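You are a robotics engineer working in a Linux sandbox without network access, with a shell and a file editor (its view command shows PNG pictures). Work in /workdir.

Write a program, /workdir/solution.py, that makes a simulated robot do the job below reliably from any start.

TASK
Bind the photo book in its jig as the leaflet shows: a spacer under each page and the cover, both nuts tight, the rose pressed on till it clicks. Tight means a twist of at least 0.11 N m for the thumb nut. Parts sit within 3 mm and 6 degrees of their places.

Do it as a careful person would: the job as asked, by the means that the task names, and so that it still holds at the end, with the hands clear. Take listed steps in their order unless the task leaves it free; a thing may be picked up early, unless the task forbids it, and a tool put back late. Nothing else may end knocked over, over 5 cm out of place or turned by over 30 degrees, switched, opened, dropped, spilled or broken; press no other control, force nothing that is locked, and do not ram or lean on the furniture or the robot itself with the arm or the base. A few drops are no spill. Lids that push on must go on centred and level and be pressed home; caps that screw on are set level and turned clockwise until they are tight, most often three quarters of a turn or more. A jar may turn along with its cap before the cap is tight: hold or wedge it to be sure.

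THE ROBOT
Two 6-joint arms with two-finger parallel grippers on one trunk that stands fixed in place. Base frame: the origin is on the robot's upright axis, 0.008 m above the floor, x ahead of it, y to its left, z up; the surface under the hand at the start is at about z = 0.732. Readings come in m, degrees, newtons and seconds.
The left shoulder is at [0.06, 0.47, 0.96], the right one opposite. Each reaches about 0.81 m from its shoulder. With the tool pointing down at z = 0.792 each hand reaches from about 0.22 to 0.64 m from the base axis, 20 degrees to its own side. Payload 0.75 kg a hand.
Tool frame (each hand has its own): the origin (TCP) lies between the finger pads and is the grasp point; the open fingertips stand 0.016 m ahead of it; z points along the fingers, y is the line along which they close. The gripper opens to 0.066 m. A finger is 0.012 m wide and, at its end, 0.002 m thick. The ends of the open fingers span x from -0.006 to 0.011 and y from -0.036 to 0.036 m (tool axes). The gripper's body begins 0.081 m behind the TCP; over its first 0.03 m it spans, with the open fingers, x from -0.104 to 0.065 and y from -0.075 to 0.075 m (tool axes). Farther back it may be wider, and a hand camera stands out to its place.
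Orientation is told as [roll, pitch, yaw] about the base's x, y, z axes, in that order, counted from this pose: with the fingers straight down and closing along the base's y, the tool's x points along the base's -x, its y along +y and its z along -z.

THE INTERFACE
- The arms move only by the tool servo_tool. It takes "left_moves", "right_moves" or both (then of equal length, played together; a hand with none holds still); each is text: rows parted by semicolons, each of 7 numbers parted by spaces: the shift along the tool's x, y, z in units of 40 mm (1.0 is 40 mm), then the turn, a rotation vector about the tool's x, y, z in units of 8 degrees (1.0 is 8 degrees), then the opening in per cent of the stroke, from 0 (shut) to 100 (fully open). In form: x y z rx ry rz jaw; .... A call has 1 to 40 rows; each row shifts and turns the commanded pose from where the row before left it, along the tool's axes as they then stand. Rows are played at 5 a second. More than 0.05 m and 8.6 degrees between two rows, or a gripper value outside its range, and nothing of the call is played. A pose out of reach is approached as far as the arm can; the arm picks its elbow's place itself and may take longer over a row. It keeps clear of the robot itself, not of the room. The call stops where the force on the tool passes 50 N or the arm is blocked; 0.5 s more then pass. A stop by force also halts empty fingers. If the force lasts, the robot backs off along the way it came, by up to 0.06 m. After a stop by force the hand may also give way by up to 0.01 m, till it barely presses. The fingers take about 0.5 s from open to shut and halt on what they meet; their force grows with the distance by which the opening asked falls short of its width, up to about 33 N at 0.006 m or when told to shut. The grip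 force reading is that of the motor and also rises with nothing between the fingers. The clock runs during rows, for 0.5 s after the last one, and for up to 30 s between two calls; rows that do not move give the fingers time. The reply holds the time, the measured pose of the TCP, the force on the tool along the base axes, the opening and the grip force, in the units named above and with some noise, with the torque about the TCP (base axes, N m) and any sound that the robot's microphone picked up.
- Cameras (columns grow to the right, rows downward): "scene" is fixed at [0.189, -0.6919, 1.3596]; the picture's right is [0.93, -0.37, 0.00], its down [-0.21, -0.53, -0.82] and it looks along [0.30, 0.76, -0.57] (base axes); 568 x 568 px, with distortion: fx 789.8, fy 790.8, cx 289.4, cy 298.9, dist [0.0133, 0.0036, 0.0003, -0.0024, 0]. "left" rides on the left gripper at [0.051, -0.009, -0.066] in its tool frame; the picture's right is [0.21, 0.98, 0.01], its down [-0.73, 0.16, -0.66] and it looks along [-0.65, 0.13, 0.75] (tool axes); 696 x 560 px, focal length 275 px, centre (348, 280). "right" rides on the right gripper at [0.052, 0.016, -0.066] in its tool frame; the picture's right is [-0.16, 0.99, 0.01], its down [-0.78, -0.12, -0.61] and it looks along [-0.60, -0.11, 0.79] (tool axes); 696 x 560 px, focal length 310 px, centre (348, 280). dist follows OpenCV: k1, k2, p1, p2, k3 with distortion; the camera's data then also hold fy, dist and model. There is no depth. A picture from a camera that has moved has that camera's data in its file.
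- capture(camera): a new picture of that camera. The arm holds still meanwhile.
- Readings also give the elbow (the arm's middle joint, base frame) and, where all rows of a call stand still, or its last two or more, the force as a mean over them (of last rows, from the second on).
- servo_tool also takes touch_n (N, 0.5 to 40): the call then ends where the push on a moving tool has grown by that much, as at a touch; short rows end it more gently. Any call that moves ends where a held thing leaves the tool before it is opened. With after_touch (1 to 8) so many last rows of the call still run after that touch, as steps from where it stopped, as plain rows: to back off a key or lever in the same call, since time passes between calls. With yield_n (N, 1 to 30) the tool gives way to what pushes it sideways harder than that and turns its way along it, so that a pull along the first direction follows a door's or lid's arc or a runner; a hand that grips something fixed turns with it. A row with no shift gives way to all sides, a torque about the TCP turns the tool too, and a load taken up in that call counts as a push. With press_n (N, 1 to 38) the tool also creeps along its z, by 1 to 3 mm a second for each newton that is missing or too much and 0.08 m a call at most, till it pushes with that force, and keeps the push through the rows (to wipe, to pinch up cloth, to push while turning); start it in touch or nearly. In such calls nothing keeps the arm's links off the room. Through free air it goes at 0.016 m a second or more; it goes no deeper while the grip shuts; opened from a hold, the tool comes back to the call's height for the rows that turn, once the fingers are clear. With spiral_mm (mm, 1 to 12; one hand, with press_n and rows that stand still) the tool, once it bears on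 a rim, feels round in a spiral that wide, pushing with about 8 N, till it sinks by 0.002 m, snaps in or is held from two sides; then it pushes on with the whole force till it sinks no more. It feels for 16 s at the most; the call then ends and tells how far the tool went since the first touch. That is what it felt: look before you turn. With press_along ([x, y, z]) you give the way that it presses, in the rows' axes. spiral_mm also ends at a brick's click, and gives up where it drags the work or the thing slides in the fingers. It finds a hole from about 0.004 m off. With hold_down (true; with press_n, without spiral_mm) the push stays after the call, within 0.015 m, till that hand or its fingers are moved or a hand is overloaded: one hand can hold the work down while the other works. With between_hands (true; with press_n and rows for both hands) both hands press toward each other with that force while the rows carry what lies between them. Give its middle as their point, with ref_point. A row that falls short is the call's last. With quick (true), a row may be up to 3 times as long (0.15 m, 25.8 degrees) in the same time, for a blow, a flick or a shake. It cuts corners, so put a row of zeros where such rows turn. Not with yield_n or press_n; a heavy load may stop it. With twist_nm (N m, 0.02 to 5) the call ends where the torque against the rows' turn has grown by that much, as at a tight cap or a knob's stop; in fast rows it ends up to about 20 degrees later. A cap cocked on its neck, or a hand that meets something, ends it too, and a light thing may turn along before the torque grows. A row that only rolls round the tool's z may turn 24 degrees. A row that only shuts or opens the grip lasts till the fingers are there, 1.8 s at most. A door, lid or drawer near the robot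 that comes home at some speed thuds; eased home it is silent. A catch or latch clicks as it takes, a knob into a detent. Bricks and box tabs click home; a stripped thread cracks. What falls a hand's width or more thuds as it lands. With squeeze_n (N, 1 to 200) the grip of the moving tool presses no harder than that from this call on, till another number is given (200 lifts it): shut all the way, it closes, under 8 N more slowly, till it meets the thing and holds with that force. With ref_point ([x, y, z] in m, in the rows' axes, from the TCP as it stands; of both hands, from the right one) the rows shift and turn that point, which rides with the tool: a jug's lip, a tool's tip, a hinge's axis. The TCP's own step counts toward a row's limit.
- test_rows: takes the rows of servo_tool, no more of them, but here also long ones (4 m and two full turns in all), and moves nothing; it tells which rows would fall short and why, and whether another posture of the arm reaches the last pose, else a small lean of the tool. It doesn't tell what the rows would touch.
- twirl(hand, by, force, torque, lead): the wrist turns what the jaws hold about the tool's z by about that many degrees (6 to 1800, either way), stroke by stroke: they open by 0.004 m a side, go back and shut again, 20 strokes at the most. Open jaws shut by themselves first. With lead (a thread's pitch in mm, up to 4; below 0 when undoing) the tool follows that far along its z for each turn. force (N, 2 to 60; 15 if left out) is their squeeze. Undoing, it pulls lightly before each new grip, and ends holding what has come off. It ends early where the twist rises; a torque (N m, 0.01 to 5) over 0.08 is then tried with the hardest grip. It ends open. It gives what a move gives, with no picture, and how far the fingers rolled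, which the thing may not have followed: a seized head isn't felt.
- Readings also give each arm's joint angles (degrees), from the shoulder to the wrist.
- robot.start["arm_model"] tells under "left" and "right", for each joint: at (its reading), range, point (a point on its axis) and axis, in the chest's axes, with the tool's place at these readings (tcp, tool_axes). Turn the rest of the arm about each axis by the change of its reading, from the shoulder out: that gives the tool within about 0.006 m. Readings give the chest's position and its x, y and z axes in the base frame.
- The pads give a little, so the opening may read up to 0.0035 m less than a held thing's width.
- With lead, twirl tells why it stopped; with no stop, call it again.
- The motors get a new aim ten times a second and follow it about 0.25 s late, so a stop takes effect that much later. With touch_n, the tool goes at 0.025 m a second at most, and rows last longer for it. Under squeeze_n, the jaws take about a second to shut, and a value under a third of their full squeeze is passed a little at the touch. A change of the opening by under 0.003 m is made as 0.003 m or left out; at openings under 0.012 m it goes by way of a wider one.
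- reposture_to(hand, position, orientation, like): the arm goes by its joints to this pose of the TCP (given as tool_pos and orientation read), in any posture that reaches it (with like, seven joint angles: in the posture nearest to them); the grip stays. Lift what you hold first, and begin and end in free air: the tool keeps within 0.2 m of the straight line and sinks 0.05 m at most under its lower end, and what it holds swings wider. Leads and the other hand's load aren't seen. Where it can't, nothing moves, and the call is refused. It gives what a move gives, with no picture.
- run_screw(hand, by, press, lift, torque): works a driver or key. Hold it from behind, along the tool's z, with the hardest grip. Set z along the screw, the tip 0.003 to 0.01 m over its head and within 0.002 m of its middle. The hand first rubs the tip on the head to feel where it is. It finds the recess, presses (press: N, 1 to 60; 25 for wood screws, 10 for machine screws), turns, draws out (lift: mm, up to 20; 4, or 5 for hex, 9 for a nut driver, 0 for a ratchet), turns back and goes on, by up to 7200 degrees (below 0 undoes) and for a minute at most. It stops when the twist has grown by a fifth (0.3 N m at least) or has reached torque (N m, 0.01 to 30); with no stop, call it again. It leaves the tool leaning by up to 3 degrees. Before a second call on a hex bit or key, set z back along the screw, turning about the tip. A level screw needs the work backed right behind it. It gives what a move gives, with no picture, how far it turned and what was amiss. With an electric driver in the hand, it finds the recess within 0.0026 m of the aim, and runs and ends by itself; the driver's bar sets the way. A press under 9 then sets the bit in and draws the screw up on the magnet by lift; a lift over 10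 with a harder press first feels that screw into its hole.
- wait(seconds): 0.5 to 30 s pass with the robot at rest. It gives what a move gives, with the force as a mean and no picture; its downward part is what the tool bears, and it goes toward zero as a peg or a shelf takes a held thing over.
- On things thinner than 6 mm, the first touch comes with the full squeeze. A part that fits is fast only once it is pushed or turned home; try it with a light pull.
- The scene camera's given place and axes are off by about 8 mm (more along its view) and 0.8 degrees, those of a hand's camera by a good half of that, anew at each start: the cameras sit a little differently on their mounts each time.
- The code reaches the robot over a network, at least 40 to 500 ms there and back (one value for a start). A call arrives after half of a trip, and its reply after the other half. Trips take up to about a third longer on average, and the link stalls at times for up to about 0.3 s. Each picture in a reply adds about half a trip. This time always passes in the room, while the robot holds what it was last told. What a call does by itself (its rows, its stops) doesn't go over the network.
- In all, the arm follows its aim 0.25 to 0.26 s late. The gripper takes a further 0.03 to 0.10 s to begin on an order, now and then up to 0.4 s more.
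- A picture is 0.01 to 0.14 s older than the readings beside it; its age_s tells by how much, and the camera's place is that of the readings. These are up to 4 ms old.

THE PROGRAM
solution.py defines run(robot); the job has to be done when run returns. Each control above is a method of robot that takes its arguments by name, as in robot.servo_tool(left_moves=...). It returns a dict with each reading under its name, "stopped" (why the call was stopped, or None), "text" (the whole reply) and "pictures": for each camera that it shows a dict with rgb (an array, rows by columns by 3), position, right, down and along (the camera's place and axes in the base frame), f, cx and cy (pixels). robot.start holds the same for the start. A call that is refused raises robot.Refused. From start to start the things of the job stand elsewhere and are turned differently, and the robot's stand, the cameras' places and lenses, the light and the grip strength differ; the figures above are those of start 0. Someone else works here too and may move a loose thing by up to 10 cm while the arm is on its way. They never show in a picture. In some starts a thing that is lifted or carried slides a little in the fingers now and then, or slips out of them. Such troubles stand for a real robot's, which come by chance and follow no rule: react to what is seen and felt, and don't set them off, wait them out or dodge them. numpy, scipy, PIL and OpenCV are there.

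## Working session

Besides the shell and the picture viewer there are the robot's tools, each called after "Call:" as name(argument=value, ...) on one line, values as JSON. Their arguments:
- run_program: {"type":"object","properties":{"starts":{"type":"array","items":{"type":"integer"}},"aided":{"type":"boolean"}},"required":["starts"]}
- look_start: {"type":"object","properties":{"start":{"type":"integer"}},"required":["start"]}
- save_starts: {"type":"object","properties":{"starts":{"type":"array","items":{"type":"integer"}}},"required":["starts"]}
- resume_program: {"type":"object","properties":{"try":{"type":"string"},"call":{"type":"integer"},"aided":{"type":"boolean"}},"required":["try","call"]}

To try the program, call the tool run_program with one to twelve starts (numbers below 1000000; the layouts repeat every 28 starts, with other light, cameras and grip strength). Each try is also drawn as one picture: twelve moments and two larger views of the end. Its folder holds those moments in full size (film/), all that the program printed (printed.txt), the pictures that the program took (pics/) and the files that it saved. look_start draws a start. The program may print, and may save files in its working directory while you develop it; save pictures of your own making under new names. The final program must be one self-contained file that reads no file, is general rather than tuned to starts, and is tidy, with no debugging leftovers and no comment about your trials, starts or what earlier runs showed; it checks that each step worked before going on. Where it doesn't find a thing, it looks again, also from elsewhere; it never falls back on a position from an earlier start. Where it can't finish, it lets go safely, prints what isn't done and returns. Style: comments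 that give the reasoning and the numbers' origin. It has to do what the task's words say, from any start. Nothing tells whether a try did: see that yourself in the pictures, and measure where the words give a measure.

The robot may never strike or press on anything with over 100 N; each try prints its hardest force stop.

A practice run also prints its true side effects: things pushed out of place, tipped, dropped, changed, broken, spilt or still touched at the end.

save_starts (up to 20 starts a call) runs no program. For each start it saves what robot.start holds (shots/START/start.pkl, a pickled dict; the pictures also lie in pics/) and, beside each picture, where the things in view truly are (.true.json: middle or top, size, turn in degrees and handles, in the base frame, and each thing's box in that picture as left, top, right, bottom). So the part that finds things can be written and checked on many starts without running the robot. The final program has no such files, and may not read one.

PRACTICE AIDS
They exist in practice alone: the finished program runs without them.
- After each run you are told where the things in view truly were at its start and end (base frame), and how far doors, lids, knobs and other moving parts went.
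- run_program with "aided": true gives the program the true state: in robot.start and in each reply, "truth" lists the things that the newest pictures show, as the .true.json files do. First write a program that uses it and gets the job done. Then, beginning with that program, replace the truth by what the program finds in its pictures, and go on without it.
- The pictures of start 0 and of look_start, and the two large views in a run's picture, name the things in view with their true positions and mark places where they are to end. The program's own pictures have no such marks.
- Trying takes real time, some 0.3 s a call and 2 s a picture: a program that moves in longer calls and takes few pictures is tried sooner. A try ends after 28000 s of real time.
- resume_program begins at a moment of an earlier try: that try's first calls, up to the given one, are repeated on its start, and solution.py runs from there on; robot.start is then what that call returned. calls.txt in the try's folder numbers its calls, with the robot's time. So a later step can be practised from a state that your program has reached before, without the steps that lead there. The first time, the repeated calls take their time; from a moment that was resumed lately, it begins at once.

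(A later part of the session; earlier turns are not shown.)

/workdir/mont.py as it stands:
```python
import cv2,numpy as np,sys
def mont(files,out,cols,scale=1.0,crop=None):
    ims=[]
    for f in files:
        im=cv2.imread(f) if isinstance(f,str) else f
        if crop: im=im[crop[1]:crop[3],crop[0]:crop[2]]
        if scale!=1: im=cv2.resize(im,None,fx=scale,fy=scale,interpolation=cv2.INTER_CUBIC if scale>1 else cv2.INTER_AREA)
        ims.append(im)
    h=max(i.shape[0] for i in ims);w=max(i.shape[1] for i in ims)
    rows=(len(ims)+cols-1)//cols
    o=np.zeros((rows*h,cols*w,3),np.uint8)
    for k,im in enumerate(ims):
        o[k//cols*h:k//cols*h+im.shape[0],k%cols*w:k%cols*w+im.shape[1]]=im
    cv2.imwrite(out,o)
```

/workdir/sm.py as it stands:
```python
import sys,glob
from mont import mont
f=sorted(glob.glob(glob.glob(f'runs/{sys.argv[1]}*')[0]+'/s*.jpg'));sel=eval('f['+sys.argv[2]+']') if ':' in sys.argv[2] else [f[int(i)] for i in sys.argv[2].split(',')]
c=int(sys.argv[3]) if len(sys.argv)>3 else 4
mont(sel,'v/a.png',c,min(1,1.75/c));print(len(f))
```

```bash
cd /workdir; cat src/i_hand.py
```

```text
# ---------------------------------------------------------------------------- handling

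CARRY = 13                              # mm above the posts, or above what has been set on them
TIGHT = 0.11                            # N m, as the task asks
TWIST_DOUBT = 0.02                      # N m: the scatter of a mean of three twist readings


class Hand:
    """What one arm does with the parts: each step is watched by its own camera."""

    def __init__(self, arm, bench):
        self.arm, self.bench = arm, bench
        self.part = self.hold = None    # what it holds, and that part's pose in the tool's frame

    def size(self, table, part=None):
        return table[(part or self.part).kind] * self.bench.mm

    def aloft(self, T):
        """T at the height where the fingertips and what they hold clear everything."""
        low = put(T, TIPS)
        if self.part:
            low = np.r_[low, put(T @ self.hold, SHAPES[self.part.kind].rows[:, :3] * self.bench.mm)]
        top = max([self.bench.at(0, 0, POST_TOP)[2, 3]] + [p.T[2, 3] for p in self.bench.bound])
        return raised(T, top + CARRY * MM - low[:, 2].min())

    def rise(self):
        here = self.arm.T
        if self.aloft(here)[2, 3] > here[2, 3] + 4 * MM:
            self.arm.glide(self.aloft(here))

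    def holes(self):
        """The mouths of the held part's holes, in its own frame."""
        kind = self.part.kind
        holes = [(0, 0)] if kind in ROUND else [(HOLE_X * s, HOLE_Y * (kind != "spacer")) for s in SIDES]
        return np.array([(*hole, -THICKNESS[kind]) for hole in holes]) * self.bench.mm

    def holding(self):
        """The opening reads up to 3.5 mm less than a held part's width; a skewed grip is wider."""
        return self.part is not None and self.arm.jaw == 0 and abs(self.arm.opening - self.size(WIDTH)) < 6 * MM

    def see_hold(self):
        """Measures how the part sits in the fingers, since it may slide at any time."""
        view = self.arm.look()
        if not self.holding():
            raise Trouble("the part is not in the fingers")
        kind = self.part.kind
        fit = refit([view], kind, view.tool @ self.hold, self.bench.scale, [2, 1.5, 1.5, 1.5, 3, 1.5])
        log('    hold',gap(view.tool@self.hold,fit.T)/U,'q%.2f'%fit.quality,'op%.1f'%(self.arm.opening/MM));snap(view,'hold',[(SHAPES[kind],fit.T)],self.bench.scale) #DBG
        if fit.quality < LEAST_QUALITY[kind] - 0.12:
            raise Trouble("the part cannot be made out in the fingers")
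        self.hold, self.part.T = inv(view.tool) @ fit.T, fit.T
        view.hide(self.bench.outline(self.part))
        return view

    def see_part(self, part):
        """Measures a part from close by, and its loose neighbours as well."""
        view, bench = self.arm.look(), self.bench
        for other in [part] + [p for p in bench.loose if p is not part and norm(p.T[:3, 3] - part.T[:3, 3]) < 0.05]:
            fit = refit([view], other.kind, other.T, bench.scale, [2, 2, 1, 1, 1, 1.5])
            if other is part: log('    see',other.name,gap(other.T,fit.T)/U,'z%.2f'%((fit.T[2,3]-bench.book[2,3])/bench.mm),'q%.2f'%fit.quality);snap(view,'see',[(SHAPES[part.kind],fit.T)],bench.scale) #DBG
            if fit.quality > LEAST_QUALITY[other.kind] + (-0.08 if other is part else 0.08):
                other.T, other.lost = bench.stood(other.kind, fit.T), False
            elif other is part:
                part.lost = True
                raise Trouble("the part is no longer where it was")
        view.hide(bench.outline(part))
        return view

    def reach_down(self, T, height, within):
        """Lowers the fingers to T from exactly above it. Returns how far they stay short."""
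        self.arm.home_in(raised(T, height), within, TIPS)
        self.arm.home_in(T, 2.5 * MM, TIPS, 6, 0.7 * MM)
        return self.arm.T[2, 3] - T[2, 3]

    def shove(self, plan):
        arm, part = self.arm, plan.part

        def along(share, height=0):
            return pose(share * plan.shift + height * UP) @ plan.tool

        arm.jaw, part.lost = plan.opening, True
        arm.travel(self.aloft(plan.tool))
        arm.glide(along(0, 20 * MM))
        if self.reach_down(plan.tool, 17 * MM, MM) > 5 * MM:
            part.snags.append(put(arm.T, TIPS.mean(0)))
            raise Trouble("the fingers did not get down to the spacer")
        if part.leans:
            arm.set_jaw(0)
            arm.glide(along(1), learn=False)
            # If it was pinched by its faces it now stands on its edge, and a finger brushes it over.
            arm.set_jaw(plan.opening)
            arm.glide(along(1, 8 * MM))
            arm.glide(along(2.2, 8 * MM))
        else:
            arm.glide(along(1), learn=False)
            arm.glide(along(0.8, 2 * MM))
        part.T = pose(plan.shift * 0.75) @ part.T
        self.rise()

    def pick(self, part, grip):
        arm, bench = self.arm, self.bench
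        width = self.size(WIDTH, part)
        arm.jaw = min(width + 30 * MM, STROKE)
        arm.travel(self.aloft(part.T @ grip))
        self.see_part(part)
        spare = bench.clearance(part, part.T @ grip, part in bench.bound) * MM
        if spare < 1.5 * MM:
            raise Trouble("there is no room for the fingers")
        play = np.clip(spare / 2, 1.6 * MM, 4 * MM)      # between each pad and the part
        arm.jaw = width + 2 * play
        depth = -put(grip, TIPS)[:, 2].min()
        arm.glide(raised(part.T @ grip, depth + 13 * MM))
        self.see_part(part)
        # The heights are good to about a millimetre, so what holds the fingers up may also be the mat.
        leeway = (3 if depth > 4 * MM else 1.5) * MM + len(part.snags) * 0.3 * MM
        if self.reach_down(part.T @ grip, depth + 3 * MM, play / 3) > leeway:
            part.snags += list(put(arm.T, [TIPS.mean(0) + [0, side * arm.opening / 2, 0] for side in SIDES]))
            raise Trouble("the fingers did not get down beside the part")
        self.part, self.hold = part, inv(arm.T) @ part.T
        self.hold[1, 3] = inv(grip)[1, 3]               # the fingers centre it
        self.taken = part.T, self.hold
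        arm.set_jaw(0)
        log('    shut',state(arm)) #DBG
        if not self.holding():
            raise Trouble("the fingers did not close on the part")
        self.rise()
        self.see_hold()

    def lower(self, T):
        """Lowers the held part to T in short steps, and gives up where something holds it up.

        Before that it is eased to and fro: the first spacer's end can catch on the jig's corner.
        """
        arm, tool = self.arm, T @ inv(self.hold)
        easing = [0, 0, 1.5 * MM, -1.5 * MM, 0]
        while easing and (left := arm.T[2, 3] - tool[2, 3]) > 0.9 * MM:
            arm.nudge(nudged(tool, np.r_[T[:2, 0] * easing[0], max(left - 8 * MM, 0), 0, 0, 0]), learn=False)
            if left<9*MM or len(easing)<5: log('      lower',gap(tool,arm.T)/U) #DBG
            if arm.T[2, 3] - tool[2, 3] > left - 1.5 * MM:
                easing.pop(0)

    def let_go(self):
        """Opens only a little at first: a page's frame is 7 mm from the spacer."""
        arm = self.arm
        arm.set_jaw(arm.opening + 5.5 * MM)
        self.part.T, self.part = arm.T @ self.hold, None
        self.rise()
        arm.set_jaw(STROKE)

    def put_down(self, T, measure=True):
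        arm, part = self.arm, self.part
        arm.travel(self.aloft(T @ inv(self.hold)))
        if measure:
            self.see_hold()
        above = raised(T @ inv(self.hold), 12 * MM)
        arm.glide(above)
        arm.home_in(above, (0.7 if part in self.bench.bound else 3) * MM, put(self.hold, self.holes()))
        self.lower(T)
        self.let_go()
        self.see_part(part)

    def release(self):
        """Opens fingers that carry nothing. A part that has left them has to be sought anew."""
        if self.part and not self.holding():
            self.part.T, self.part.lost, self.part = self.arm.T @ self.hold, True, None
        if self.part is None and self.arm.jaw == 0:
            self.arm.set_jaw(self.arm.opening + 6 * MM)

    def put_back(self):
        """Lets go just where the part was taken, which is in reach however it has slid."""
        if self.part:
            place, self.hold = self.taken
            self.put_down(place, measure=False)

    def see_book(self, view):
        """The book lies loose in its jig, so it is measured anew before each part goes on."""
        bench, board, free = self.bench, self.bench.board, view.free.copy()
        bench.hide_all_above(board, view)
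        level = [0.4 * MM, 0.1 * DEG, 0.1 * DEG]
        rough = Fit([view], SHAPES[board.kind], board.T, bench.scale, [2 * MM, 2 * MM, *level, DEG, 1e-4], (2.5, 1.5, 1, 0.7))
        log('    book',gap(board.T,rough.T)/U,'q%.2f'%rough.quality) #DBG
        if rough.quality < 0.6:
            snap(view,'book',[(SHAPES[board.kind],rough.T)],bench.scale) #DBG
            return False
        bench.shift_book(levelled(rough.T @ inv(board.T) @ bench.book))
        if bench.bare_posts:
            # A board has 0.4 mm of play on the posts, so they are fitted by themselves as well.
            view.free = free
            bare = Shape([], [(x, y, r, max(low, bench.height), top, 0) for x, y, r, low, top, _ in POSTS if np.sign(x) in bench.bare_posts])
            starts = [bench.book] + [pose([*rough.T[:2, 3], bench.book[2, 3]] + 0.4 * MM * rz(k * 90 * DEG)[0], rz(heading(rough.T)))
                                     for k in range(4)]
            spread = [0.4 * MM, 0.4 * MM, 0.1 * MM, *level[1:], 0.4 * DEG, 1e-4]
            fine = max((Fit([view], bare, T, bench.scale, spread, (1, 0.7)) for T in starts), key=lambda fit: fit.quality)
            log('    posts',(gap(bench.book,fine.T)/U)[[0,1,5]],'q%.2f'%fine.quality,'%.2f'%fine.seen);self.part or snap(view,'book',[(SHAPES[board.kind],rough.T),(bare,fine.T)],bench.scale) #DBG
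            if fine.quality > 0.6:
                bench.shift_book(levelled(fine.T))
                board.T = levelled(rough.T)
        return True

    def thread(self):
        """Sets the held part's holes over the posts, or the rose over its peg, and slides it down."""
        arm, bench, part, kind = self.arm, self.bench, self.part, self.part.kind
        holes = self.holes()
        way = ((PEG_HEIGHT if kind == "rose" else POST_TOP - bench.height) - ROUND.get(kind, 0)) * bench.mm
        # A board has to be past the tapered tips. A round part slides on by itself, and a nut must
        # not be drawn back: once it has caught the thread, the whole book comes with it.
        enough = (1.4 if kind in ROUND else 3.8) * MM

        def tool(height):
            return raised(bench.place(kind), way + height) @ inv(self.hold)

        def is_on():
            self.see_book(self.see_hold())
            return np.all(put(arm.T @ self.hold, holes)[:, 2] < put(tool(-enough) @ self.hold, holes)[:, 2])

        arm.travel(self.aloft(tool(0)))
        for attempt in range(9):
            if attempt % 2:
                # The miss may have shifted the book. From in front, the part does not hide it.
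                grip = inv(self.hold)
                aside = [-np.sign(grip[0, 0]) * 30 * MM - grip[0, 3], -WIDTH[kind] * MM - 12 * MM, 0]
                arm.travel(self.toward(self.aloft(tool(0)), bench.book[:3, :3] @ aside))
                self.see_book(self.see_hold())
                arm.travel(self.aloft(tool(0)))
            arm.glide(tool(7 * MM))
            self.see_book(self.see_hold())
            arm.home_in(pose(round_about(attempt // 2)) @ tool(2 * MM), 0.5 * MM, put(self.hold, holes), height=1.2 * MM)
            # Short steps keep the push light, or it would tip the book. They slant inward,
            # since a hand that is held up gives way outward by a third of the step.
            inward, stalls = -rz(arm.q[0])[:, 0], 0
            while (height := arm.T[2, 3] - tool(0)[2, 3]) > -enough - 0.8 * MM and stalls < (4 if height > -0.6 * MM else 8):
                step = min(2.5 * MM, max(1.2 * MM, 2 * MM - height))
                aim = inward * step / 3 + round_about(attempt // 2 + max(stalls - 1, 0) * (height < -0.6 * MM))
                arm.nudge(pose(aim) @ tool(min(height, 0) - step), learn=height > 1.5 * MM and not stalls)
                log('      in',gap(tool(0),arm.T)/U) #DBG
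                stalls += arm.T[2, 3] - tool(0)[2, 3] > height - 0.6 * MM
            if is_on():
                if kind not in ROUND:
                    self.lower(bench.place(kind))
                self.let_go()
                self.see_book(self.see_part(part))
                part.lost = not bench.in_place(part)
                return
            log('    MISSED') #DBG
            arm.glide(tool(12 * MM))
        raise Trouble("the part did not go on")

    def turn_nut(self, nut, stroke):
        """Screws a nut down, stroke by stroke, and returns the twist (N m) that it took at the end."""
        arm, bench = self.arm, self.bench
        width, middle = self.size(WIDTH, nut), [inv(stroke.grip)[:3, 3]]

        def tool(turn):
            return pose(nut.T[:3, 3], rz(turn)) @ stroke.grip

        def tight():
            return np.mean(twists[-3:]) > TIGHT + 3 * TWIST_DOUBT or twists[-1] > 3 * TIGHT

        arm.jaw, twists, book_seen = width + 12 * MM, [0, 0, 0], False
        arm.travel(self.aloft(tool(stroke.first)))
        self.see_part(nut)
        arm.glide(raised(tool(stroke.first), 2 * MM))
        # The thread takes five turns; beyond eight something is amiss.
        for _ in range(int(8 * 360 * DEG / (stroke.first - stroke.last)) + 4):
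            turn, seen_before = stroke.first, book_seen
            book_seen = self.see_book(self.see_part(nut))
            if seen_before and not book_seen:
                raise Trouble("the book does not lie as it did")
            arm.home_in(tool(turn), 0.8 * MM, middle, 7)
            level = arm.T[2, 3] - tool(turn)[2, 3]
            if not -2.3 * MM < level < 4 * MM:          # the tips would scrape the cover, or barely hold
                arm.glide(raised(tool(turn), 2 * MM))
                continue
            arm.set_jaw(0)
            if abs(arm.opening - width) > 4 * MM:
                raise Trouble("the fingers did not close on the nut")
            L=[];n0=len(twists) #DBG
            while turn > stroke.last + 3 * DEG and not tight():
                off, snug = gap(raised(tool(turn), level), arm.T), max(twists[-3:]) > 0.07
                if snug and norm(off[:2]) > 2 * MM and turn < stroke.first:
                    break               # the pads are rolling off the nut
                if off[2] > 2.5 * MM:
                    break               # lifted by 6 mm, the book would leave its jig
                # So the hand aims a little low and bears down. Small errors are left alone, so that
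                # joints which need not turn stay still.
                force = 2.5 + np.clip(off[2] / MM, -1, 2)
                kept = np.r_[off[:2] * (1 if norm(off[:2]) < MM else 0.3), level - MM, np.clip(off[3:5], -0.7 * DEG, 0.7 * DEG), 0]
                left = turn - stroke.last
                step = left / np.ceil(left / ((9 if snug else 25) * DEG))
                arm.follow([arm.posture(nudged(tool(turn - s * step), kept)) for s in (0.2, 0.5, 0.8, 1)], False, force)
                turn -= step
                twists.append(arm.twist())
                L.append(gap(raised(tool(turn),level),arm.T)[:5]/U[:5]) #DBG
            L and log('    stroke',np.round(np.array(twists[n0:])*100).astype(int),'lv%.1f'%(level/MM),'lo',np.min(L,0).round(1),'hi',np.max(L,0).round(1),'op%.1f'%(arm.opening/MM),'proud %.1f'%(bench.proud(nut)/MM)) #DBG
            arm.set_jaw(width + 12 * MM)
            if tight():
                break
            back = stroke.first - turn
            arm.follow([arm.posture(raised(tool(turn + s * back), MM)) for s in eased(back / (9 * DEG))])
        self.rise()
        self.see_book(self.see_part(nut))
        return TIGHT + 3 * TWIST_DOUBT if tight() else ndimage.uniform_filter1d(twists, 6).max()

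    def press_rose(self, rose):
        """Presses on the rose with the shut fingertips, harder and harder until it snaps home."""
        arm = self.arm
        tilt = np.arcsin(arm.T[2, 0])
        touch = grip_pose(0, heading(arm.T @ pose(R=ry(-tilt) @ DOWN)), tilt, 0)
        arm.travel(self.aloft(rose.T @ touch))
        self.see_part(rose)
        arm.set_jaw(0)
        arm.glide(raised(rose.T @ touch, 5 * MM))
        arm.home_in(raised(rose.T @ touch, 1.5 * MM), 0.8 * MM, TIPS)
        q = arm.posture(raised(rose.T @ touch, -MM))
        for force in range(1, 26, 3):           # with the joints' friction, that is short of the 50 N stop
            if "snap" not in arm.heard:
                arm.bear_down(q, force)
                log('      press',force,gap(rose.T@touch,arm.T)/U,state(arm)) #DBG
        self.rise()
        arm.set_jaw(STROKE)
        self.see_part(rose)

    def toward(self, T, shift):
        """T shifted that far, or as far that way as the arm reaches."""
        poses = [pose(share * shift) @ T for share in (1, 0.75, 0.5, 0.25, 0)]
        return max(poses, key=lambda P: min(room(self.arm.chain.reading(P)), DEG))

    def look_over_posts(self, tool):
        """A picture from straight above the posts, with the hand turned as it is to work there."""
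        across = self.bench.book[:3, 1]
        self.arm.jaw = STROKE
        self.arm.travel(self.toward(raised(self.aloft(tool), 15 * MM), across * (across @ (self.bench.at(0, HOLE_Y, 0) - tool)[:3, 3])))
        return self.arm.look()


def round_about(count):
    """No shift at first, then shifts of 0.7 mm, the tips' taper being 1 mm, in ever new directions."""
    return rz(count * 137 * DEG)[0] * 0.7 * MM * (count > 0)
```

```bash
cd /workdir; cat src/d_arm.py src/f_parts.py src/e_survey.py
```

```text
# ------------------------------------------------------------------------------ motion

DOWN = np.diag([-1.0, 1.0, -1.0])       # the tool's axes at roll = pitch = yaw = 0
STROKE = 66 * MM
ROUNDING = np.array([0.03 * MM] * 3 + [0.03 * DEG] * 3)     # readings come in 0.1 mm and 0.1 degrees
# Joint ranges, a little inside arm_model's, and clear of the stretched elbow and wrist.
LOWEST = np.array([-150, -40, 24, -150, 12, -172]) * DEG
HIGHEST = np.array([150, 69, 150, 150, 122, 172]) * DEG
STEADY_ELBOW = 45 * DEG                 # any straighter, and the rows' scatter makes the hand bob by millimetres
ROLL_FRICTION = 0.035                   # N m that the wrist reads when it rolls freely

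# The gripper's outermost points in the tool's frame: motor housing, rail and camera.
BODY = np.array([[x, y * s, z] for s in (1, -1) for x, y, z in (
    (-98, 21, -95), (-108, 21, -120), (-65, 21, -90), (-35, 75, -75), (20, 75, -75), (70, 28, -66))]) * MM
TIPS = np.array([[-1.7, 0, 16.2], [8.1, 0, 16.2]]) * MM     # the corners of a fingertip
BEAM_FRONT, BEAM_TOP = 0.18, 0.89       # the beam under the shoulders, as test_rows shows it


def tool_axes(yaw, tilt):
    """Fingers down, then leant about the line they close along; tilt > 0 raises the camera."""
    return rz(yaw) @ DOWN @ ry(tilt)


def room(q):
    """How far a posture is from the nearest end of a joint's range; below 0 it is past it."""
    return np.minimum(q - LOWEST, HIGHEST - q).min(-1)


class Slack:
    """Kalman filter for the play between each joint's aim and its reading.

    Friction holds a soft joint still until its aim is some way off: (aim - reading) lies in
    a band, and at the band's edge while the joint turns. At the shoulder that band is worth
    2 cm of height. A motor's torque tells where in the band its joint stands. The state is
    the bands' middles, their half widths, the chance error of the pose last commanded, and
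    the places in the bands where the torques read zero, six numbers each.
    """

    # Figures of this type of arm, from sweeping each joint to and fro.
    SCATTER = np.array([0.44 * MM] * 3 + [0.18 * DEG] * 3)          # its repeatability
    HALF = np.array([0.16, 0.88, 0.38, 0.14, 0.2, 0.14]) * DEG
    SOFT = np.array([0, 0.27, 0.35, 1.2, 0.64, 0]) * DEG            # per N m
    TORQUE_DOUBT = np.array([9, 0.1, 0.06, 0.02, 0.045, 9]) * DEG   # waist and roll drown in noise

    def __init__(self):
        self.x = np.r_[np.zeros(6), self.HALF, np.zeros(12)]
        self.P = np.diag(np.r_[1.5 * self.HALF, 0.2 * self.HALF, self.SCATTER, 0.3 * self.HALF] ** 2)

    def age(self, travel, kept):
        """The bands drift as the posture changes (rad); a move keeps a share of the chance error."""
        keep = np.r_[np.ones(12), kept, np.ones(6)]
        drift = np.r_[self.HALF * [0.1, 0.3, 0.3, 0.3, 0.5, 0.3], self.HALF * 0.05, np.zeros(6), self.HALF * 0.05]
        fresh = travel * drift ** 2 + (1 - keep ** 2) * np.tile(self.SCATTER, 4) ** 2
        self.x *= keep
        self.P = self.P * np.outer(keep, keep) + np.diag(fresh)

    def learn(self, lag, ways, torques, to_joints):
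        """ways is 1 or -1 for each joint that was last dragged forward or back, else 0."""
        one, none = np.eye(6), np.zeros((6, 6))
        rounding = (to_joints * ROUNDING) @ (to_joints * ROUNDING).T
        self.weigh(np.c_[one, none, to_joints, one], lag - self.SOFT * torques, rounding + np.diag(self.TORQUE_DOUBT ** 2))
        place = (lag - self.x[:6] - to_joints @ self.x[12:18]) / self.x[6:12]
        ways = np.where(abs(place) > 1, np.sign(place), ways)
        used = (ways * place > 0.6) | ((ways != 0) & (self.SOFT == 0))
        doubt = rounding + np.diag((0.3 * np.minimum(self.HALF, 0.3 * DEG)) ** 2)
        self.weigh(np.c_[one, np.diag(ways), to_joints, none][used], lag[used], doubt[used][:, used])
        self.x[6:12] = np.maximum(self.x[6:12], 0.4 * self.HALF)

    def weigh(self, H, measured, doubt):
        S = H @ self.P @ H.T + doubt
        gain = np.linalg.solve(S, H @ self.P).T
        self.x += gain @ (measured - H @ self.x)
        self.P -= gain @ S @ gain.T


class Arm:
    """Moves one arm so that its readings, not its commands, arrive where they should."""

    def __init__(self, robot, side):
        self.robot, self.side = robot, side
        self.sign = 1 if side == "left" else -1
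        self.chain = Chain(robot.start, side)
        self.slack, self.dice, self.heard = Slack(), np.random.default_rng(0), ""
        self.read(robot.start)
        self.command, self.jaw = self.chain.forward(self.q), self.opening
        self.leaflet = np.array([-1, 0, 0, 1.0])        # its plane, once that has been seen

    def read(self, reply):
        axes = Rotation.from_euler("xyz", reply[self.side + "_orientation"], degrees=True).as_matrix()
        self.q = self.chain.backward(pose(reply[self.side + "_tool_pos"], axes @ DOWN))
        self.opening = reply[self.side + "_opening"]
        self.heard += str(reply.get("heard", ""))
        self.reply = reply
        if "heard" in reply: log('  HEARD',reply['heard'],reply['t']) #DBG

    @property
    def T(self):
        return self.chain.tool(self.q)

    @property
    def aim(self):
        return self.chain.backward(self.command)

    def torques(self):
        """The motors' torques. The torque reading sums up the wrist's; the force then gives the rest."""
        J = self.chain.jacobian(self.q)
        force = -np.array(self.reply[self.side + "_contact_force"])
        wrist = -np.linalg.solve(J[3:, 3:], self.reply[self.side + "_torque"])
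        return J.T @ np.r_[force, np.linalg.solve(J[3:, 3:].T, wrist - J[:3, 3:].T @ force)]

    def twist(self):
        """The torque against a clockwise turn about the vertical, from the roll joint, whose friction is least."""
        return (self.torques()[5] - ROLL_FRICTION) / np.linalg.solve(self.chain.jacobian(self.q)[3:, 3:], -UP)[2]

    def play(self, poses):
        """Sends commanded poses as rows, which the robot takes to 0.1 mm and 0.01 degrees."""
        rows, before = [], []
        for T in poses:
            step = gap(self.command, T)
            for left in range(1 + int(max(norm(step[:3]) / (44 * MM), norm(step[3:]) / (8 * DEG))), 0, -1):
                before.append(self.command)
                move = inv(self.command) @ T
                shift = np.round(move[:3, 3] / left / MM, 1)
                turn = np.round(turn_of(move[:3, :3]) / left / DEG, 2)
                self.command = self.command @ pose(shift * MM, rot(turn * DEG))
                numbers = [*shift / 40, *turn / 8, np.clip(100 * self.jaw / STROKE, 0, 100)]
                rows.append(" ".join(f"{n:.5f}" for n in numbers))
        for first in range(0, len(rows), 40):
            moves = {self.side + "_moves": ";".join(rows[first:first + 40])}
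            try:
                self.read(self.robot.servo_tool(**moves))
            except self.robot.Refused as refusal:
                self.command = before[first]
                raise Trouble(f"a move was refused: {refusal}") from refusal
            CALLS[0]+=1 #DBG
            if self.reply["stopped"] or "out of reach" in self.reply["text"]:
                self.command = self.chain.forward(self.q)       # the robot starts anew from here
                raise Trouble(f"the {self.side} arm stopped short: {self.reply['stopped'] or 'out of reach'}")

    def follow(self, path, learn=True, force=0):
        """Leads the readings along a path of postures, each aim ahead by its joint's play.

        With a force it bears down meanwhile. Each joint gets just its share of that, or the
        hand would slide outward.
        """
        # Every row scatters anew, which shakes a slow joint ahead by about that scatter.
        to_joints = np.linalg.inv(self.chain.jacobian(path[-1]))
        shaken = np.minimum(norm(to_joints * Slack.SCATTER), 0.6 * self.slack.x[6:12])
        middle, half = self.slack.x[:6], self.slack.x[6:12] - shaken
        first, last, lag, ways, poses = self.q, self.q, middle, np.zeros(6), []
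        for q in path:
            turning = abs(q - last) > 0.05 * DEG
            ways = np.where(turning, np.sign(q - last), ways)
            lag = np.where(turning, middle + ways * half, lag)
            last = np.where(turning, q, last)
            poses.append(self.chain.forward(q + lag - force * Slack.SOFT * self.chain.jacobian(q)[2]))
        self.slack.age(norm((last - first)[:3]) + norm((last - first)[3:]) / 4, np.zeros(6))
        self.play(poses + poses[-1:])
        if learn:
            self.slack.learn(self.aim - self.q, ways * (Slack.SOFT > 0), self.torques(), to_joints)

    def posture(self, T):
        q = self.chain.reading(T)
        if room(q) < min(room(self.q), 0) - 3 * DEG:
            raise Trouble(f"a pose is out of the {self.side} arm's reach")
        return q

    def travel(self, T):
        """Goes a long way to a true pose, turning about the vertical so that a held part stays level."""
        here, q = self.T, self.posture(T)
        R = T[:3, :3] @ here[:3, :3].T
        unwound = (q - self.q) @ [1, 0, 0, -0.5, 0, -1]     # the way round that the wrist's range allows
        yaw = unwound + wrap(np.arctan2(R[1, 0] - R[0, 1], R[0, 0] + R[1, 1]) - unwound)
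        step = np.r_[T[:3, 3] - here[:3, 3], turn_of(rz(-yaw) @ R)]

        def ways(bows, shares):
            poses = np.array([[nudged(nudged(here, s * step), np.r_[0, 0, 0, UP * s * yaw]) for s in shares]] * len(bows))
            poses[..., :3, 3] += bows[:, None] * np.sin(np.pi * shares)[:, None]
            return poses

        # The way bows aside, no farther than it takes to stay in reach and clear of the walls.
        bows = np.array([far * rz(k * 30 * DEG)[0] for far in np.arange(0, 0.27, 0.02) for k in range(12)])
        poses = ways(bows, np.linspace(0, 1, 30))
        margins = [(room(self.chain.reading(poses, q)) / DEG, 2), (self.from_walls(poses) / (4 * MM), 6)]
        short = sum(np.maximum(min(m[0, 0], m[0, -1], enough) - m.min(1), 0) for m, enough in margins)
        bow = bows[np.argmin(short + 5 * norm(bows))]
        rows = max((norm(step[:3]) + 2 * norm(bow)) / (25 * MM), np.max(abs(q - self.q)) / (5 * DEG))
        if norm(bow): log('      bow',bow/MM,'%.1f'%short.min()) #DBG
        self.follow([self.chain.reading(P) for P in ways(bow[None], eased(rows))[0]])

    def from_walls(self, T):
        """How far the gripper is from the leaflet and from the robot's own beam, for one pose or many."""
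        points = np.r_[BODY, TIPS] @ T[..., :3, :3].swapaxes(-1, -2) + T[..., None, :3, 3]
        beam = np.maximum(points[..., 0] - BEAM_FRONT, points[..., 2] - BEAM_TOP)
        return np.minimum(beam, points @ self.leaflet[:3] + self.leaflet[3]).min(-1)

    def glide(self, T, learn=True):
        """Goes straight to a true pose, to a millimetre or two."""
        here, step = self.T, gap(self.T, T)
        shares = eased(max(norm(step[:3]) / (8 * MM), norm(step[3:]) / (4 * DEG)))
        self.follow([self.posture(nudged(here, s * step)) for s in shares], learn)

    def nudge(self, T, learn=True):
        """One small correction toward a true pose.

        It only shifts the command, since a turn would add its own scatter. Shifts are tried
        on many likely versions of the joints' play, and the one that does best is sent.
        """
        J = self.chain.jacobian(self.q)
        to_joints, wanted = np.linalg.inv(J), gap(self.T, T)
        self.slack.age(0.01, np.repeat([0.45, 0.995], 3))
        x = self.dice.multivariate_normal(np.zeros(24), self.slack.P, 40, check_valid="ignore")
        x = self.slack.x + np.r_[x, -x]
        pull = self.aim - self.q - x[:, :6] - x[:, 12:18] @ to_joints.T
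        weights = np.array([1, 1, 0.4, 15 * MM, 15 * MM, 35 * MM])     # a turn counts by its lever
        best = self.dice.normal(size=(20, 3)) * [4 * MM, 4 * MM, 10 * MM] + wanted[:3]
        for _ in range(6):
            shifts = self.dice.multivariate_normal(best.mean(0), 2 * np.cov(best.T), 250, check_valid="ignore")
            drive = pull + (shifts @ to_joints[:, :3].T)[:, None]
            moved = drive - np.clip(drive, -x[:, 6:12], x[:, 6:12])
            best = shifts[np.argsort(np.sum(((moved @ J.T - wanted) * weights) ** 2, (1, 2)))[:20]]
        before = self.q
        self.play([nudged(self.command, np.r_[best[0], 0, 0, 0])] * 2)
        if learn:
            dragged = abs(self.q - before) > 0.02 * DEG + 4.5 * norm(to_joints * ROUNDING)
            self.slack.learn(self.aim - self.q, np.sign(self.q - before) * dragged, self.torques(), to_joints)

    def home_in(self, T, within, points=((0, 0, 0),), tries=12, height=1.5 * MM):
        """Nudges until these points of the tool's frame are that near their places, seen from above."""
        for count in range(tries + 1):
            miss = put(self.T, points) - put(T, points)
            if norm(miss[:, :2]).max() < within and abs(miss[:, 2].mean()) < height:
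                log('      home',count,gap(T,self.T)/U) #DBG
                return True
            if count % 4 == 1 and norm(gap(self.T, T)[3:]) > 0.9 * DEG:
                self.glide(T)
            elif count < tries:
                self.nudge(T)
        log('      nohome',gap(T,self.T)/U) #DBG
        return False

    def bear_down(self, q, force):
        """Pushes straight down at posture q, with at least that force."""
        torques = -force * self.chain.jacobian(q)[2]
        lag = self.slack.x[:6] + np.clip(torques / 0.2, -1, 1) * self.slack.x[6:12] + Slack.SOFT * torques
        self.play([self.chain.forward(q + lag)] * 2)

    def set_jaw(self, width):
        self.jaw = min(width, STROKE)
        self.play([self.command])

    def look(self):
        reply = self.robot.capture(camera=self.side)
        self.heard += str(reply.get("heard", ""))
        CALLS[0]+=1 #DBG
        return View(self.chain, reply["pictures"][self.side], self.opening)


def eased(rows):
    """Shares of a move, from above 0 to 1, that begin and end slowly so that nothing swings over."""
    return (1 - np.cos(np.linspace(0, np.pi, 6 + int(rows))[1:])) / 2


# ------------------------------------------------------------------------------- parts

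# The kit's nominal sizes in mm, measured from close pictures; its true scale is fitted.
# A flat part's frame lies in its top face, x along its length, y toward its holes.
HOLE_X, HOLE_Y, POST_TOP = 36, 20, 44.2
PEG_Y, PEG_HEIGHT = -8.05, 5
PETALS, PETALS_Z = 11.4, -4.5           # from any side the blossom looks as large as a disc of this radius
SIDES = (1, -1)
BOARD = (0, 0, 55, 29, -3, 0, 0)
PHOTO_FRAME = [(0, -10, 45, 15, 0, 4, 0)] + [(21.7 * s, -10, 19.05, 10.9, 4.05, 4.05, 1) for s in SIDES]
HOLES = [(HOLE_X * s, HOLE_Y, 2.9, 0, 0, 0) for s in SIDES]
POSTS = [(HOLE_X * s, HOLE_Y, r, low, top, 0) for s in SIDES for r, low, top in ((2.5, 0, 41), (1.5, POST_TOP, POST_TOP))]
SHAPES = {
    "page": Shape([BOARD] + PHOTO_FRAME, HOLES),
    "back": Shape([BOARD] + PHOTO_FRAME, POSTS),
    "cover": Shape([BOARD] + [(33.1 * s, -9.35, 15.4, 13.8, 0, 0, -1) for s in SIDES]
                   + [(x * s, -9.4, 6.35, 11.8, 0, 0, 1) for s in SIDES for x in (25.95, 40.2)], HOLES),
    "spacer": Shape([(0, 0, 55, 8, -4, 0, -1)], [(HOLE_X * s, 0, 3, 0, 0, 0) for s in SIDES]),
    "nut": Shape([], [(0, 0, 9.35, -12, 0, 0), (0, 0, 2.55, 0, 0, 0)]),
    "rose": Shape([], [(0, 0, PETALS, PETALS_Z, PETALS_Z, -1)]),
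}
JIG = Shape([(55 * s, 28 * t, 14, 14, -3, 2.8, 0) for s in SIDES for t in SIDES])
RAIL_TOP = 9.5                          # of the wooden rests that the flat parts lie on
LENGTH = {"back": 110, "page": 110, "cover": 110, "spacer": 110, "nut": 18.7, "rose": 20.6}
WIDTH = {"back": 58, "page": 58, "cover": 58, "spacer": 16, "nut": 18.7, "rose": 20.6}
THICKNESS = {"back": 3, "page": 3, "cover": 3, "spacer": 4, "nut": 12, "rose": 16}
BOARDS = ("back", "page", "cover")
ROUND = {"nut": 3.9, "rose": 1.7}       # how far short of their seats these stay when merely set on
HUES = {"pink": 342, "blue": 211, "yellow": 41, "green": 133}       # of the pages' frames, in degrees


class Part:
    """A part and where it was last seen. A page goes by its colour, any other part by its kind."""

    def __init__(self, name, T):
        self.name, self.kind, self.T = name, kind_of(name), T
        self.lost, self.mishaps = False, 0
        self.snags = []                 # where something held the fingers up beside it

    @property
    def leans(self):
        """On a long edge, so steeply that a finger would meet the mat before the part."""
        return self.kind == "spacer" and abs(self.T[2, 1]) > np.sin(17 * DEG)


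def kind_of(name):
    return "page" if name in HUES else name


def overlap(kind, A, B):
    """Whether two poses are too near each other to be two parts of a kind. In the book, these are 7 mm apart."""
    return np.all(abs((inv(A) @ B)[:3, 3]) < np.array([LENGTH[kind] / 2, WIDTH[kind] * 0.7, THICKNESS[kind] + 1]) * MM)
# ------------------------------------------------------------------------------ survey

# Looks for the calibration: the spot looked at (x, and y toward the arm's own side), the
# hand's yaw and tilt in degrees, and the camera's height. They turn every wrist joint widely,
# which tells the errors apart, and together they cover the bench.
LOOKS = [(0.42, 0.05, 20, 5, 0.32), (0.45, 0.18, -10, 10, 0.28), (0.45, 0.05, -50, 25, 0.20),
         (0.50, 0.10, -105, 25, 0.26), (0.36, 0.05, -90, 5, 0.18), (0.33, 0.20, 20, 25, 0.26),
         (0.42, 0.05, 50, 0, 0.18), (0.42, 0.15, 100, 25, 0.20), (0.35, 0.05, 150, 5, 0.20),
         (0.50, 0.15, 170, 25, 0.24)]


def park(arm):
    rest = pose([0.3, 0.45 * arm.sign, 1.0], DOWN)
    if norm(gap(arm.T, rest)[:3]) > 0.05:
        arm.travel(rest)


def look_at(arm, x, y, yaw, tilt, height, farthest=0.47):
    """A picture of a spot from above. The hand stays short of x = farthest, where the leaflet may stand."""
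    R = tool_axes(-arm.sign * yaw * DEG, tilt * DEG)
    sight = R @ [-0.3, 0, 1]
    p = [x, y, TABLE_GUESS + 0.01] + sight * height / sight[2] - R @ arm.chain.given_mount[:3, 3]
    p[0] = np.clip(p[0], 0.2, farthest)
    inward = ([0.25, 0.35 * arm.sign, 0] - p) * [1, 1, 0]
    poses = [pose(p + share * inward, R) for share in np.arange(0, 1, 0.03)]
    arm.travel(max(poses, key=lambda T: min(room(arm.chain.reading(T)), 5 * DEG)))
    return arm.look()


def survey(arms, dice):
    """Pictures of the whole bench, from slightly different places each time."""
    views = []
    for arm, other in (arms, arms[::-1]):
        park(other)
        arm.jaw, (dx, dy) = STROKE, dice.uniform(-0.01, 0.01, 2)
        views += [look_at(arm, x + dx, (y + dy) * arm.sign, *rest) for x, y, *rest in LOOKS]
    return views
```

```bash
cd /workdir; cat h.py inj.py; for s in 16; do grep -v '^ *in \|lower' runs/032_start$s/log.txt | head -70 | cut -c1-170; done
```

```text
import pickle,os,time
T0=time.time();LIMIT=130*60
np.set_printoptions(suppress=True,linewidth=200,precision=2)
U=np.array([MM]*3+[DEG]*3)
LOG=open('log.txt','w')
def log(*a): print('%3d'%NSNAP[0],*a,file=LOG,flush=True)
NSNAP=[0]
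def snap(v,name,things=(),scale=1):
    im=cv2.resize(v.rgb[...,::-1],None,fx=1.5,fy=1.5,interpolation=cv2.INTER_CUBIC)
    for sh,T in things:
        r=sh.edges(put(inv(T),v.T[:3,3])/MM/scale);px=v.pixels(put(T,r[:,:3]*MM*scale))
        for x in (px[v.sees(px)]+.5)*1.5-.5: cv2.circle(im,tuple((x*8).round().astype(int).tolist()),7,(0,255,0),-1,cv2.LINE_AA,3)
    cv2.putText(im,f'{NSNAP[0]} {name}',(5,25),0,.9,(0,0,255),2)
    cv2.imwrite(f's{NSNAP[0]:03d}.jpg',im);pickle.dump((dict(v.__dict__,chain=v.chain.__dict__,field=None),name,[T for _,T in things],scale),open(f's{NSNAP[0]:03d}.pkl','wb'));log('        #',NSNAP[0]) if 0 else 0;NSNAP[0]+=1
CALLS=[0]
def keep(job,views):
    ch=[a.chain for a in job.arms]
    pickle.dump(([c.__dict__ for c in ch],[dict(v.__dict__,chain=ch.index(v.chain),field=None,free=None) for v in views]),open('views.pkl','wb'))
    B=job.bench;log('bench',B.book[:3,3]/MM,'%.1f'%(heading(B.book)/DEG),'scale %.3f'%B.scale,len(B.loose))
    for p in B.loose: log('   ',p.name,p.T[:3,3]/MM,'%.0f %.0f'%(heading(p.T)/DEG,lean(p.T)/DEG))
def save(job,todo):
    B=job.bench;name='at%02d'%(13-len(todo));log('SAVED',name,'call',CALLS[0],'t',max(a.reply['t'] for a in job.arms))
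    pickle.dump((dict(B.__dict__,loose=[p.__dict__ for p in B.loose],bound=[p.__dict__ for p in B.bound]),[(dict(a.__dict__,robot=None,chain=None,slack=None,reply={k:v for k,v in a.reply.items() if k!='pictures'}),a.chain.__dict__,a.slack.__dict__) for a in job.arms],list(todo),CALLS[0]),open(name+'.pkl','wb'))
def mk(c,d): o=c.__new__(c);o.__dict__.update(d);return o
def restore(robot,path):
    b,A,todo,CALLS[0]=pickle.load(open(path,'rb'));B=mk(Bench,b);B.loose=[mk(Part,p) for p in B.loose];B.bound=[mk(Part,p) for p in B.bound]
    arms=[mk(Arm,dict(d,robot=robot,chain=mk(Chain,c),slack=mk(Slack,s))) for d,c,s in A]
    return mk(Job,dict(arms=arms,bench=B,hands={a:Hand(a,B) for a in arms},dice=np.random.default_rng(0))),todo
def state(a): r=a.reply;return 'op %.1f gf %.1f F %s M %s'%(a.opening/MM,r[a.side+'_grip_force'],r[a.side+'_contact_force'],r[a.side+'_torque'])
TRACE=[]
_play=Arm.play
def play(self,poses,**k):
    if os.path.exists('/workdir/STOP') or time.time()-T0>LIMIT: dump();raise SystemExit('dev time limit')
    try: _play(self,poses,**k)
    finally:
        TRACE.append(dict(side=self.side,cmd=self.command.copy(),aim=self.aim,q=self.q.copy(),n=len(poses),x=self.slack.x.copy(),reply={a:b for a,b in self.reply.items() if a not in('pictures','truth')}))
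        if len(TRACE)%50==0: dump()
def dump(): pickle.dump(TRACE,open('trace.pkl','wb'))
Arm.play=play
import atexit;atexit.register(dump)
def truth(robot,side,name,near):
    r=robot.capture(camera=side);t=[t for t in r.get('truth',[]) if name in t['name']]
    if not t: return None
    t=min(t,key=lambda t:norm(np.array(t['centre'])-near));return t['centre'],t['yaw'],t['tilt'],t['foot_top_z']
def extra(r):
    return [l for l in r['text'].split('\n') if not l.startswith(('t:','left','right','chest'))]

import fcntl,ctypes
def trim(): ctypes.CDLL('libc.so.6').malloc_trim(0)
_calibrate=calibrate
def calibrate(*a):
    with open('/workdir/cal.lock','w') as f:
        try: return _calibrate(*a)
        finally: trim()
_save=save
def save(*a): _save(*a);trim()

# dev fault injection
PLAN={4:{'shift':{0:.07,1:.09,2:.02,3:.025,9:.05,10:.08,12:.06}},
      11:{'drop':{0:0,1:0,2:.5,3:.4,9:0,10:0,11:.4,12:0}},
      15:{'lift':1}}
INJ={}
_keep=keep
def keep(job,views):
    _keep(job,views);B=job.bench
    def d(i):
        b=pickle.load(open(f'/workdir/cal/bench{i}.pkl','rb'));return norm(b['book'][:2,3]-B.book[:2,3])+np.mean([min(norm(T[:2,3]-p.T[:2,3]) for n,T in b['loose'] if n==p.name) for p in B.loose])
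    i=min(range(18),key=d);INJ.update(PLAN.get(i,{}));log('LAYOUT',i,'%.3f'%d(i),INJ)
_pick=Hand.pick
def pick(self,part,grip):
    n=len(self.bench.bound)-1;B=self.bench
    if n in INJ.get('shift',{}):
        far=INJ['shift'].pop(n);c=[pose(far*rz(a)[0])@part.T for a in range(1,13)]
        part.T=min(c,key=lambda T:reach_cost(self.arm,T@grip)>3);log('INJECT shift',far)
    _pick(self,part,grip)
    if n in INJ.get('drop',{}) and part not in B.bound:
        s=INJ['drop'].pop(n);log('INJECT drop',s)
        if s: self.arm.travel(self.toward(self.arm.T,s*(B.book-part.T)[:3,3]*[1,1,0]))
        self.arm.set_jaw(self.arm.opening+8*MM);self.arm.set_jaw(0)
Hand.pick=pick
_see_book=Hand.see_book
def see_book(self,view):
    B=self.bench;a=self.arm;nut=B.bound[-1]
    if INJ.get('lift') and nut.kind=='nut' and not hasattr(nut,'done') and self.part is None and a.opening<40*MM and B.proud(nut)<3.3*MM:
        nut.done=1;log('INJECT lift');T=a.T;a.set_jaw(0);a.glide(raised(T,9*MM));k=len(B.bound)-11
        a.glide(nudged(T,np.array([.002*k,.003,.006,0,0,-.1*k])));a.set_jaw(31*MM);return False
    return _see_book(self,view)
Hand.see_book=see_book
  0 bench [524.2   21.82 743.11] -84.1 scale 0.987 13
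  0     blue [357.44 222.57 750.2 ] 78 0
  0     green [543.37 220.2  750.95] 87 1
  0     yellow [ 393.09 -224.63  755.26] -36 1
  0     pink [ 472.33 -181.94  755.13] -55 1
  0     cover [443.45 221.67 750.51] 90 1
  0     spacer [357.2  -11.19 753.22] 5 1
  0     spacer [367.51  24.04 752.8 ] 166 1
  0     spacer [364.64 106.83 751.44] -1 1
  0     spacer [384.97 -40.19 753.58] 18 0
  0     spacer [ 371.95 -109.93  744.68] -0 4
  0     nut [588.54   3.23 751.99] 0 0
  0     nut [611.68  46.32 751.99] 0 0
  0     rose [475.12 -65.36 755.94] 0 0
  0 LAYOUT 16 0.000 {}
  0 leaflet (0, 1, 2, 3) 1.18 0.92 0.2
  0 nut left cost 29.3 STOP [588.54   3.23 751.99] tilt 40 u -6 t 136.0
  0     see nut [-1.28 -0.36  0.62 -0.19  0.03  0.  ] z9.63 q0.94
  1     see nut [ 0.07 -0.15  0.8  -0.18 -0.11  0.  ] z9.81 q0.93
  2       home 1 [-0.74 -0.16 -0.47  0.67  0.5   0.05]
  2       home 4 [ 0.52 -0.52  0.97  1.    0.9   0.03]
  2     shut op 16.9 gf 32.5 F [8.5, -6.5, 0.2] M [-0.01, -0.28, 0.03]
  2     hold [ 0.63 -0.35  0.74 -0.22 -0.36 -0.  ] q0.97 op16.9
  3     hold [ 0.1  -0.12  0.81  0.53  2.42 -0.04] q0.94 op16.9
  4       home 1 [-0.2  -0.14 -0.02  0.15  0.11 -0.14]
  4     see nut [0.72 0.15 0.19 0.2  0.11 0.  ] z8.40 q0.96
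  5 SAVED at00 call 71 t 194.9
  5 spacer left cost 1.0  [364.64 106.83 751.44] tilt 25 u 26 t 194.9
  5     book [-0.68 -1.43  0.26 -0.03 -0.04 -0.31] q0.83
  5     posts [-0.09  0.19  0.2 ] q0.83 1.66
  6     see spacer [-0.09 -0.15 -0.19  0.31  0.39  0.07] z7.98 q0.95
  7     see spacer [-0.23  0.06  0.02  0.36  0.3   0.  ] z8.00 q0.97
  8       home 1 [ 0.33 -0.44  1.61 -0.39 -0.75 -0.06]
  8       home 1 [-0.18 -0.07  0.79 -0.23 -0.53 -0.07]
  8     shut op 14.6 gf 33.2 F [8.2, -5.6, 5.1] M [0.22, 0.34, -0.19]
  8     hold [-0.76 -0.18  1.09  0.71 -1.24 -0.38] q0.94 op14.6
  9     hold [ 0.01  0.    0.02  0.01  0.24 -0.08] q0.90 op14.6
 10     book [ 0.03  1.13 -0.05 -0.   -0.    0.06] q0.83
 10     posts [0. 0. 0.] q0.00 0.01
 10       home 1 [-0.14  0.16  0.69  0.42  0.56  0.1 ]
 10       in [-0.28  0.07 -1.59  0.32  0.32 -0.04]
 10       in [-0.58  0.28 -2.96  0.4   0.42  0.01]
 10       in [-0.47  0.19 -2.96  0.4   0.41  0.01]
 10       in [-1.04  0.62 -4.44  0.38  0.43 -0.02]
 10       in [-0.99  0.56 -6.93  0.37  0.43 -0.04]
 10     hold [ 0.01 -0.18  0.05  0.34  0.35 -0.04] q0.89 op14.6
 11     book [-0.58  0.01 -0.07 -0.   -0.   -0.08] q0.81
 11     posts [0. 0. 0.] q0.00 0.01
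 11     see spacer [-1.04  0.89 -1.59  0.31 -6.12 -0.04] z3.46 q0.83
 12     book [ 0.3  -0.23  0.14 -0.01  0.   -0.09] q0.85
 12     posts [0. 0. 0.] q0.00 0.01
 17   inspect [ 0.2   0.77  0.18  0.06 -0.58  0.18] q0.52 seat [-0.81  0.44  0.46  0.06 -0.58 -0.04]
 17 spacer left cost 3.0  [367.51  24.04 752.8 ] tilt 30 u 7 t 269.2
 17     book [-0.38 -1.07  0.02 -0.07 -0.03  0.07] q0.83
 17     posts [ 0.03  0.07 -0.1 ] q0.90 1.66
 18       bow [-60.   103.92   0.  ] 0.0
 18     see spacer [ 1.18  3.59 -0.14 -1.89  2.5  -0.2 ] z9.39 q0.89
 19     see spacer [-0.32  0.22  0.17  0.13 -0.39 -0.04] z9.56 q0.93
 20       home 2 [ 0.81  0.22  0.97 -0.13  0.22 -0.15]
 20       home 2 [ 1.26  0.71 -0.6  -0.09  0.15  0.06]
 20     shut op 14.6 gf 33.5 F [0.6, 0.1, 3.2] M [-0.08, 0.08, 0.01]
 20     hold [-0.13  0.35  0.2  -0.5  -1.34 -0.02] q0.90 op14.6
 21       bow [-60.   103.92   0.  ] 0.0
 21     hold [-0.02 -0.18 -0.15  0.1   0.34  0.15] q0.91 op14.6
 22     book [-1.07 -2.36 -0.1   0.   -0.   -0.23] q0.53
 23       home 12 [ 0.26  0.34  0.37 -0.09  0.11 -0.25]
 23       in [-0.97 -1.52  1.67 -0.19 -0.01 -0.22]
 23       in [-0.76  0.11 -1.48 -0.11  0.04 -0.36]
 23       in [-0.33  0.22 -2.38 -0.22 -0.06 -0.24]
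 23       in [-0.53  0.11 -2.48 -0.22 -0.06 -0.24]
```

```bash
cd /workdir; python sm.py 032_start16 10,11,12,13,14,16 3
```

```text
356
```

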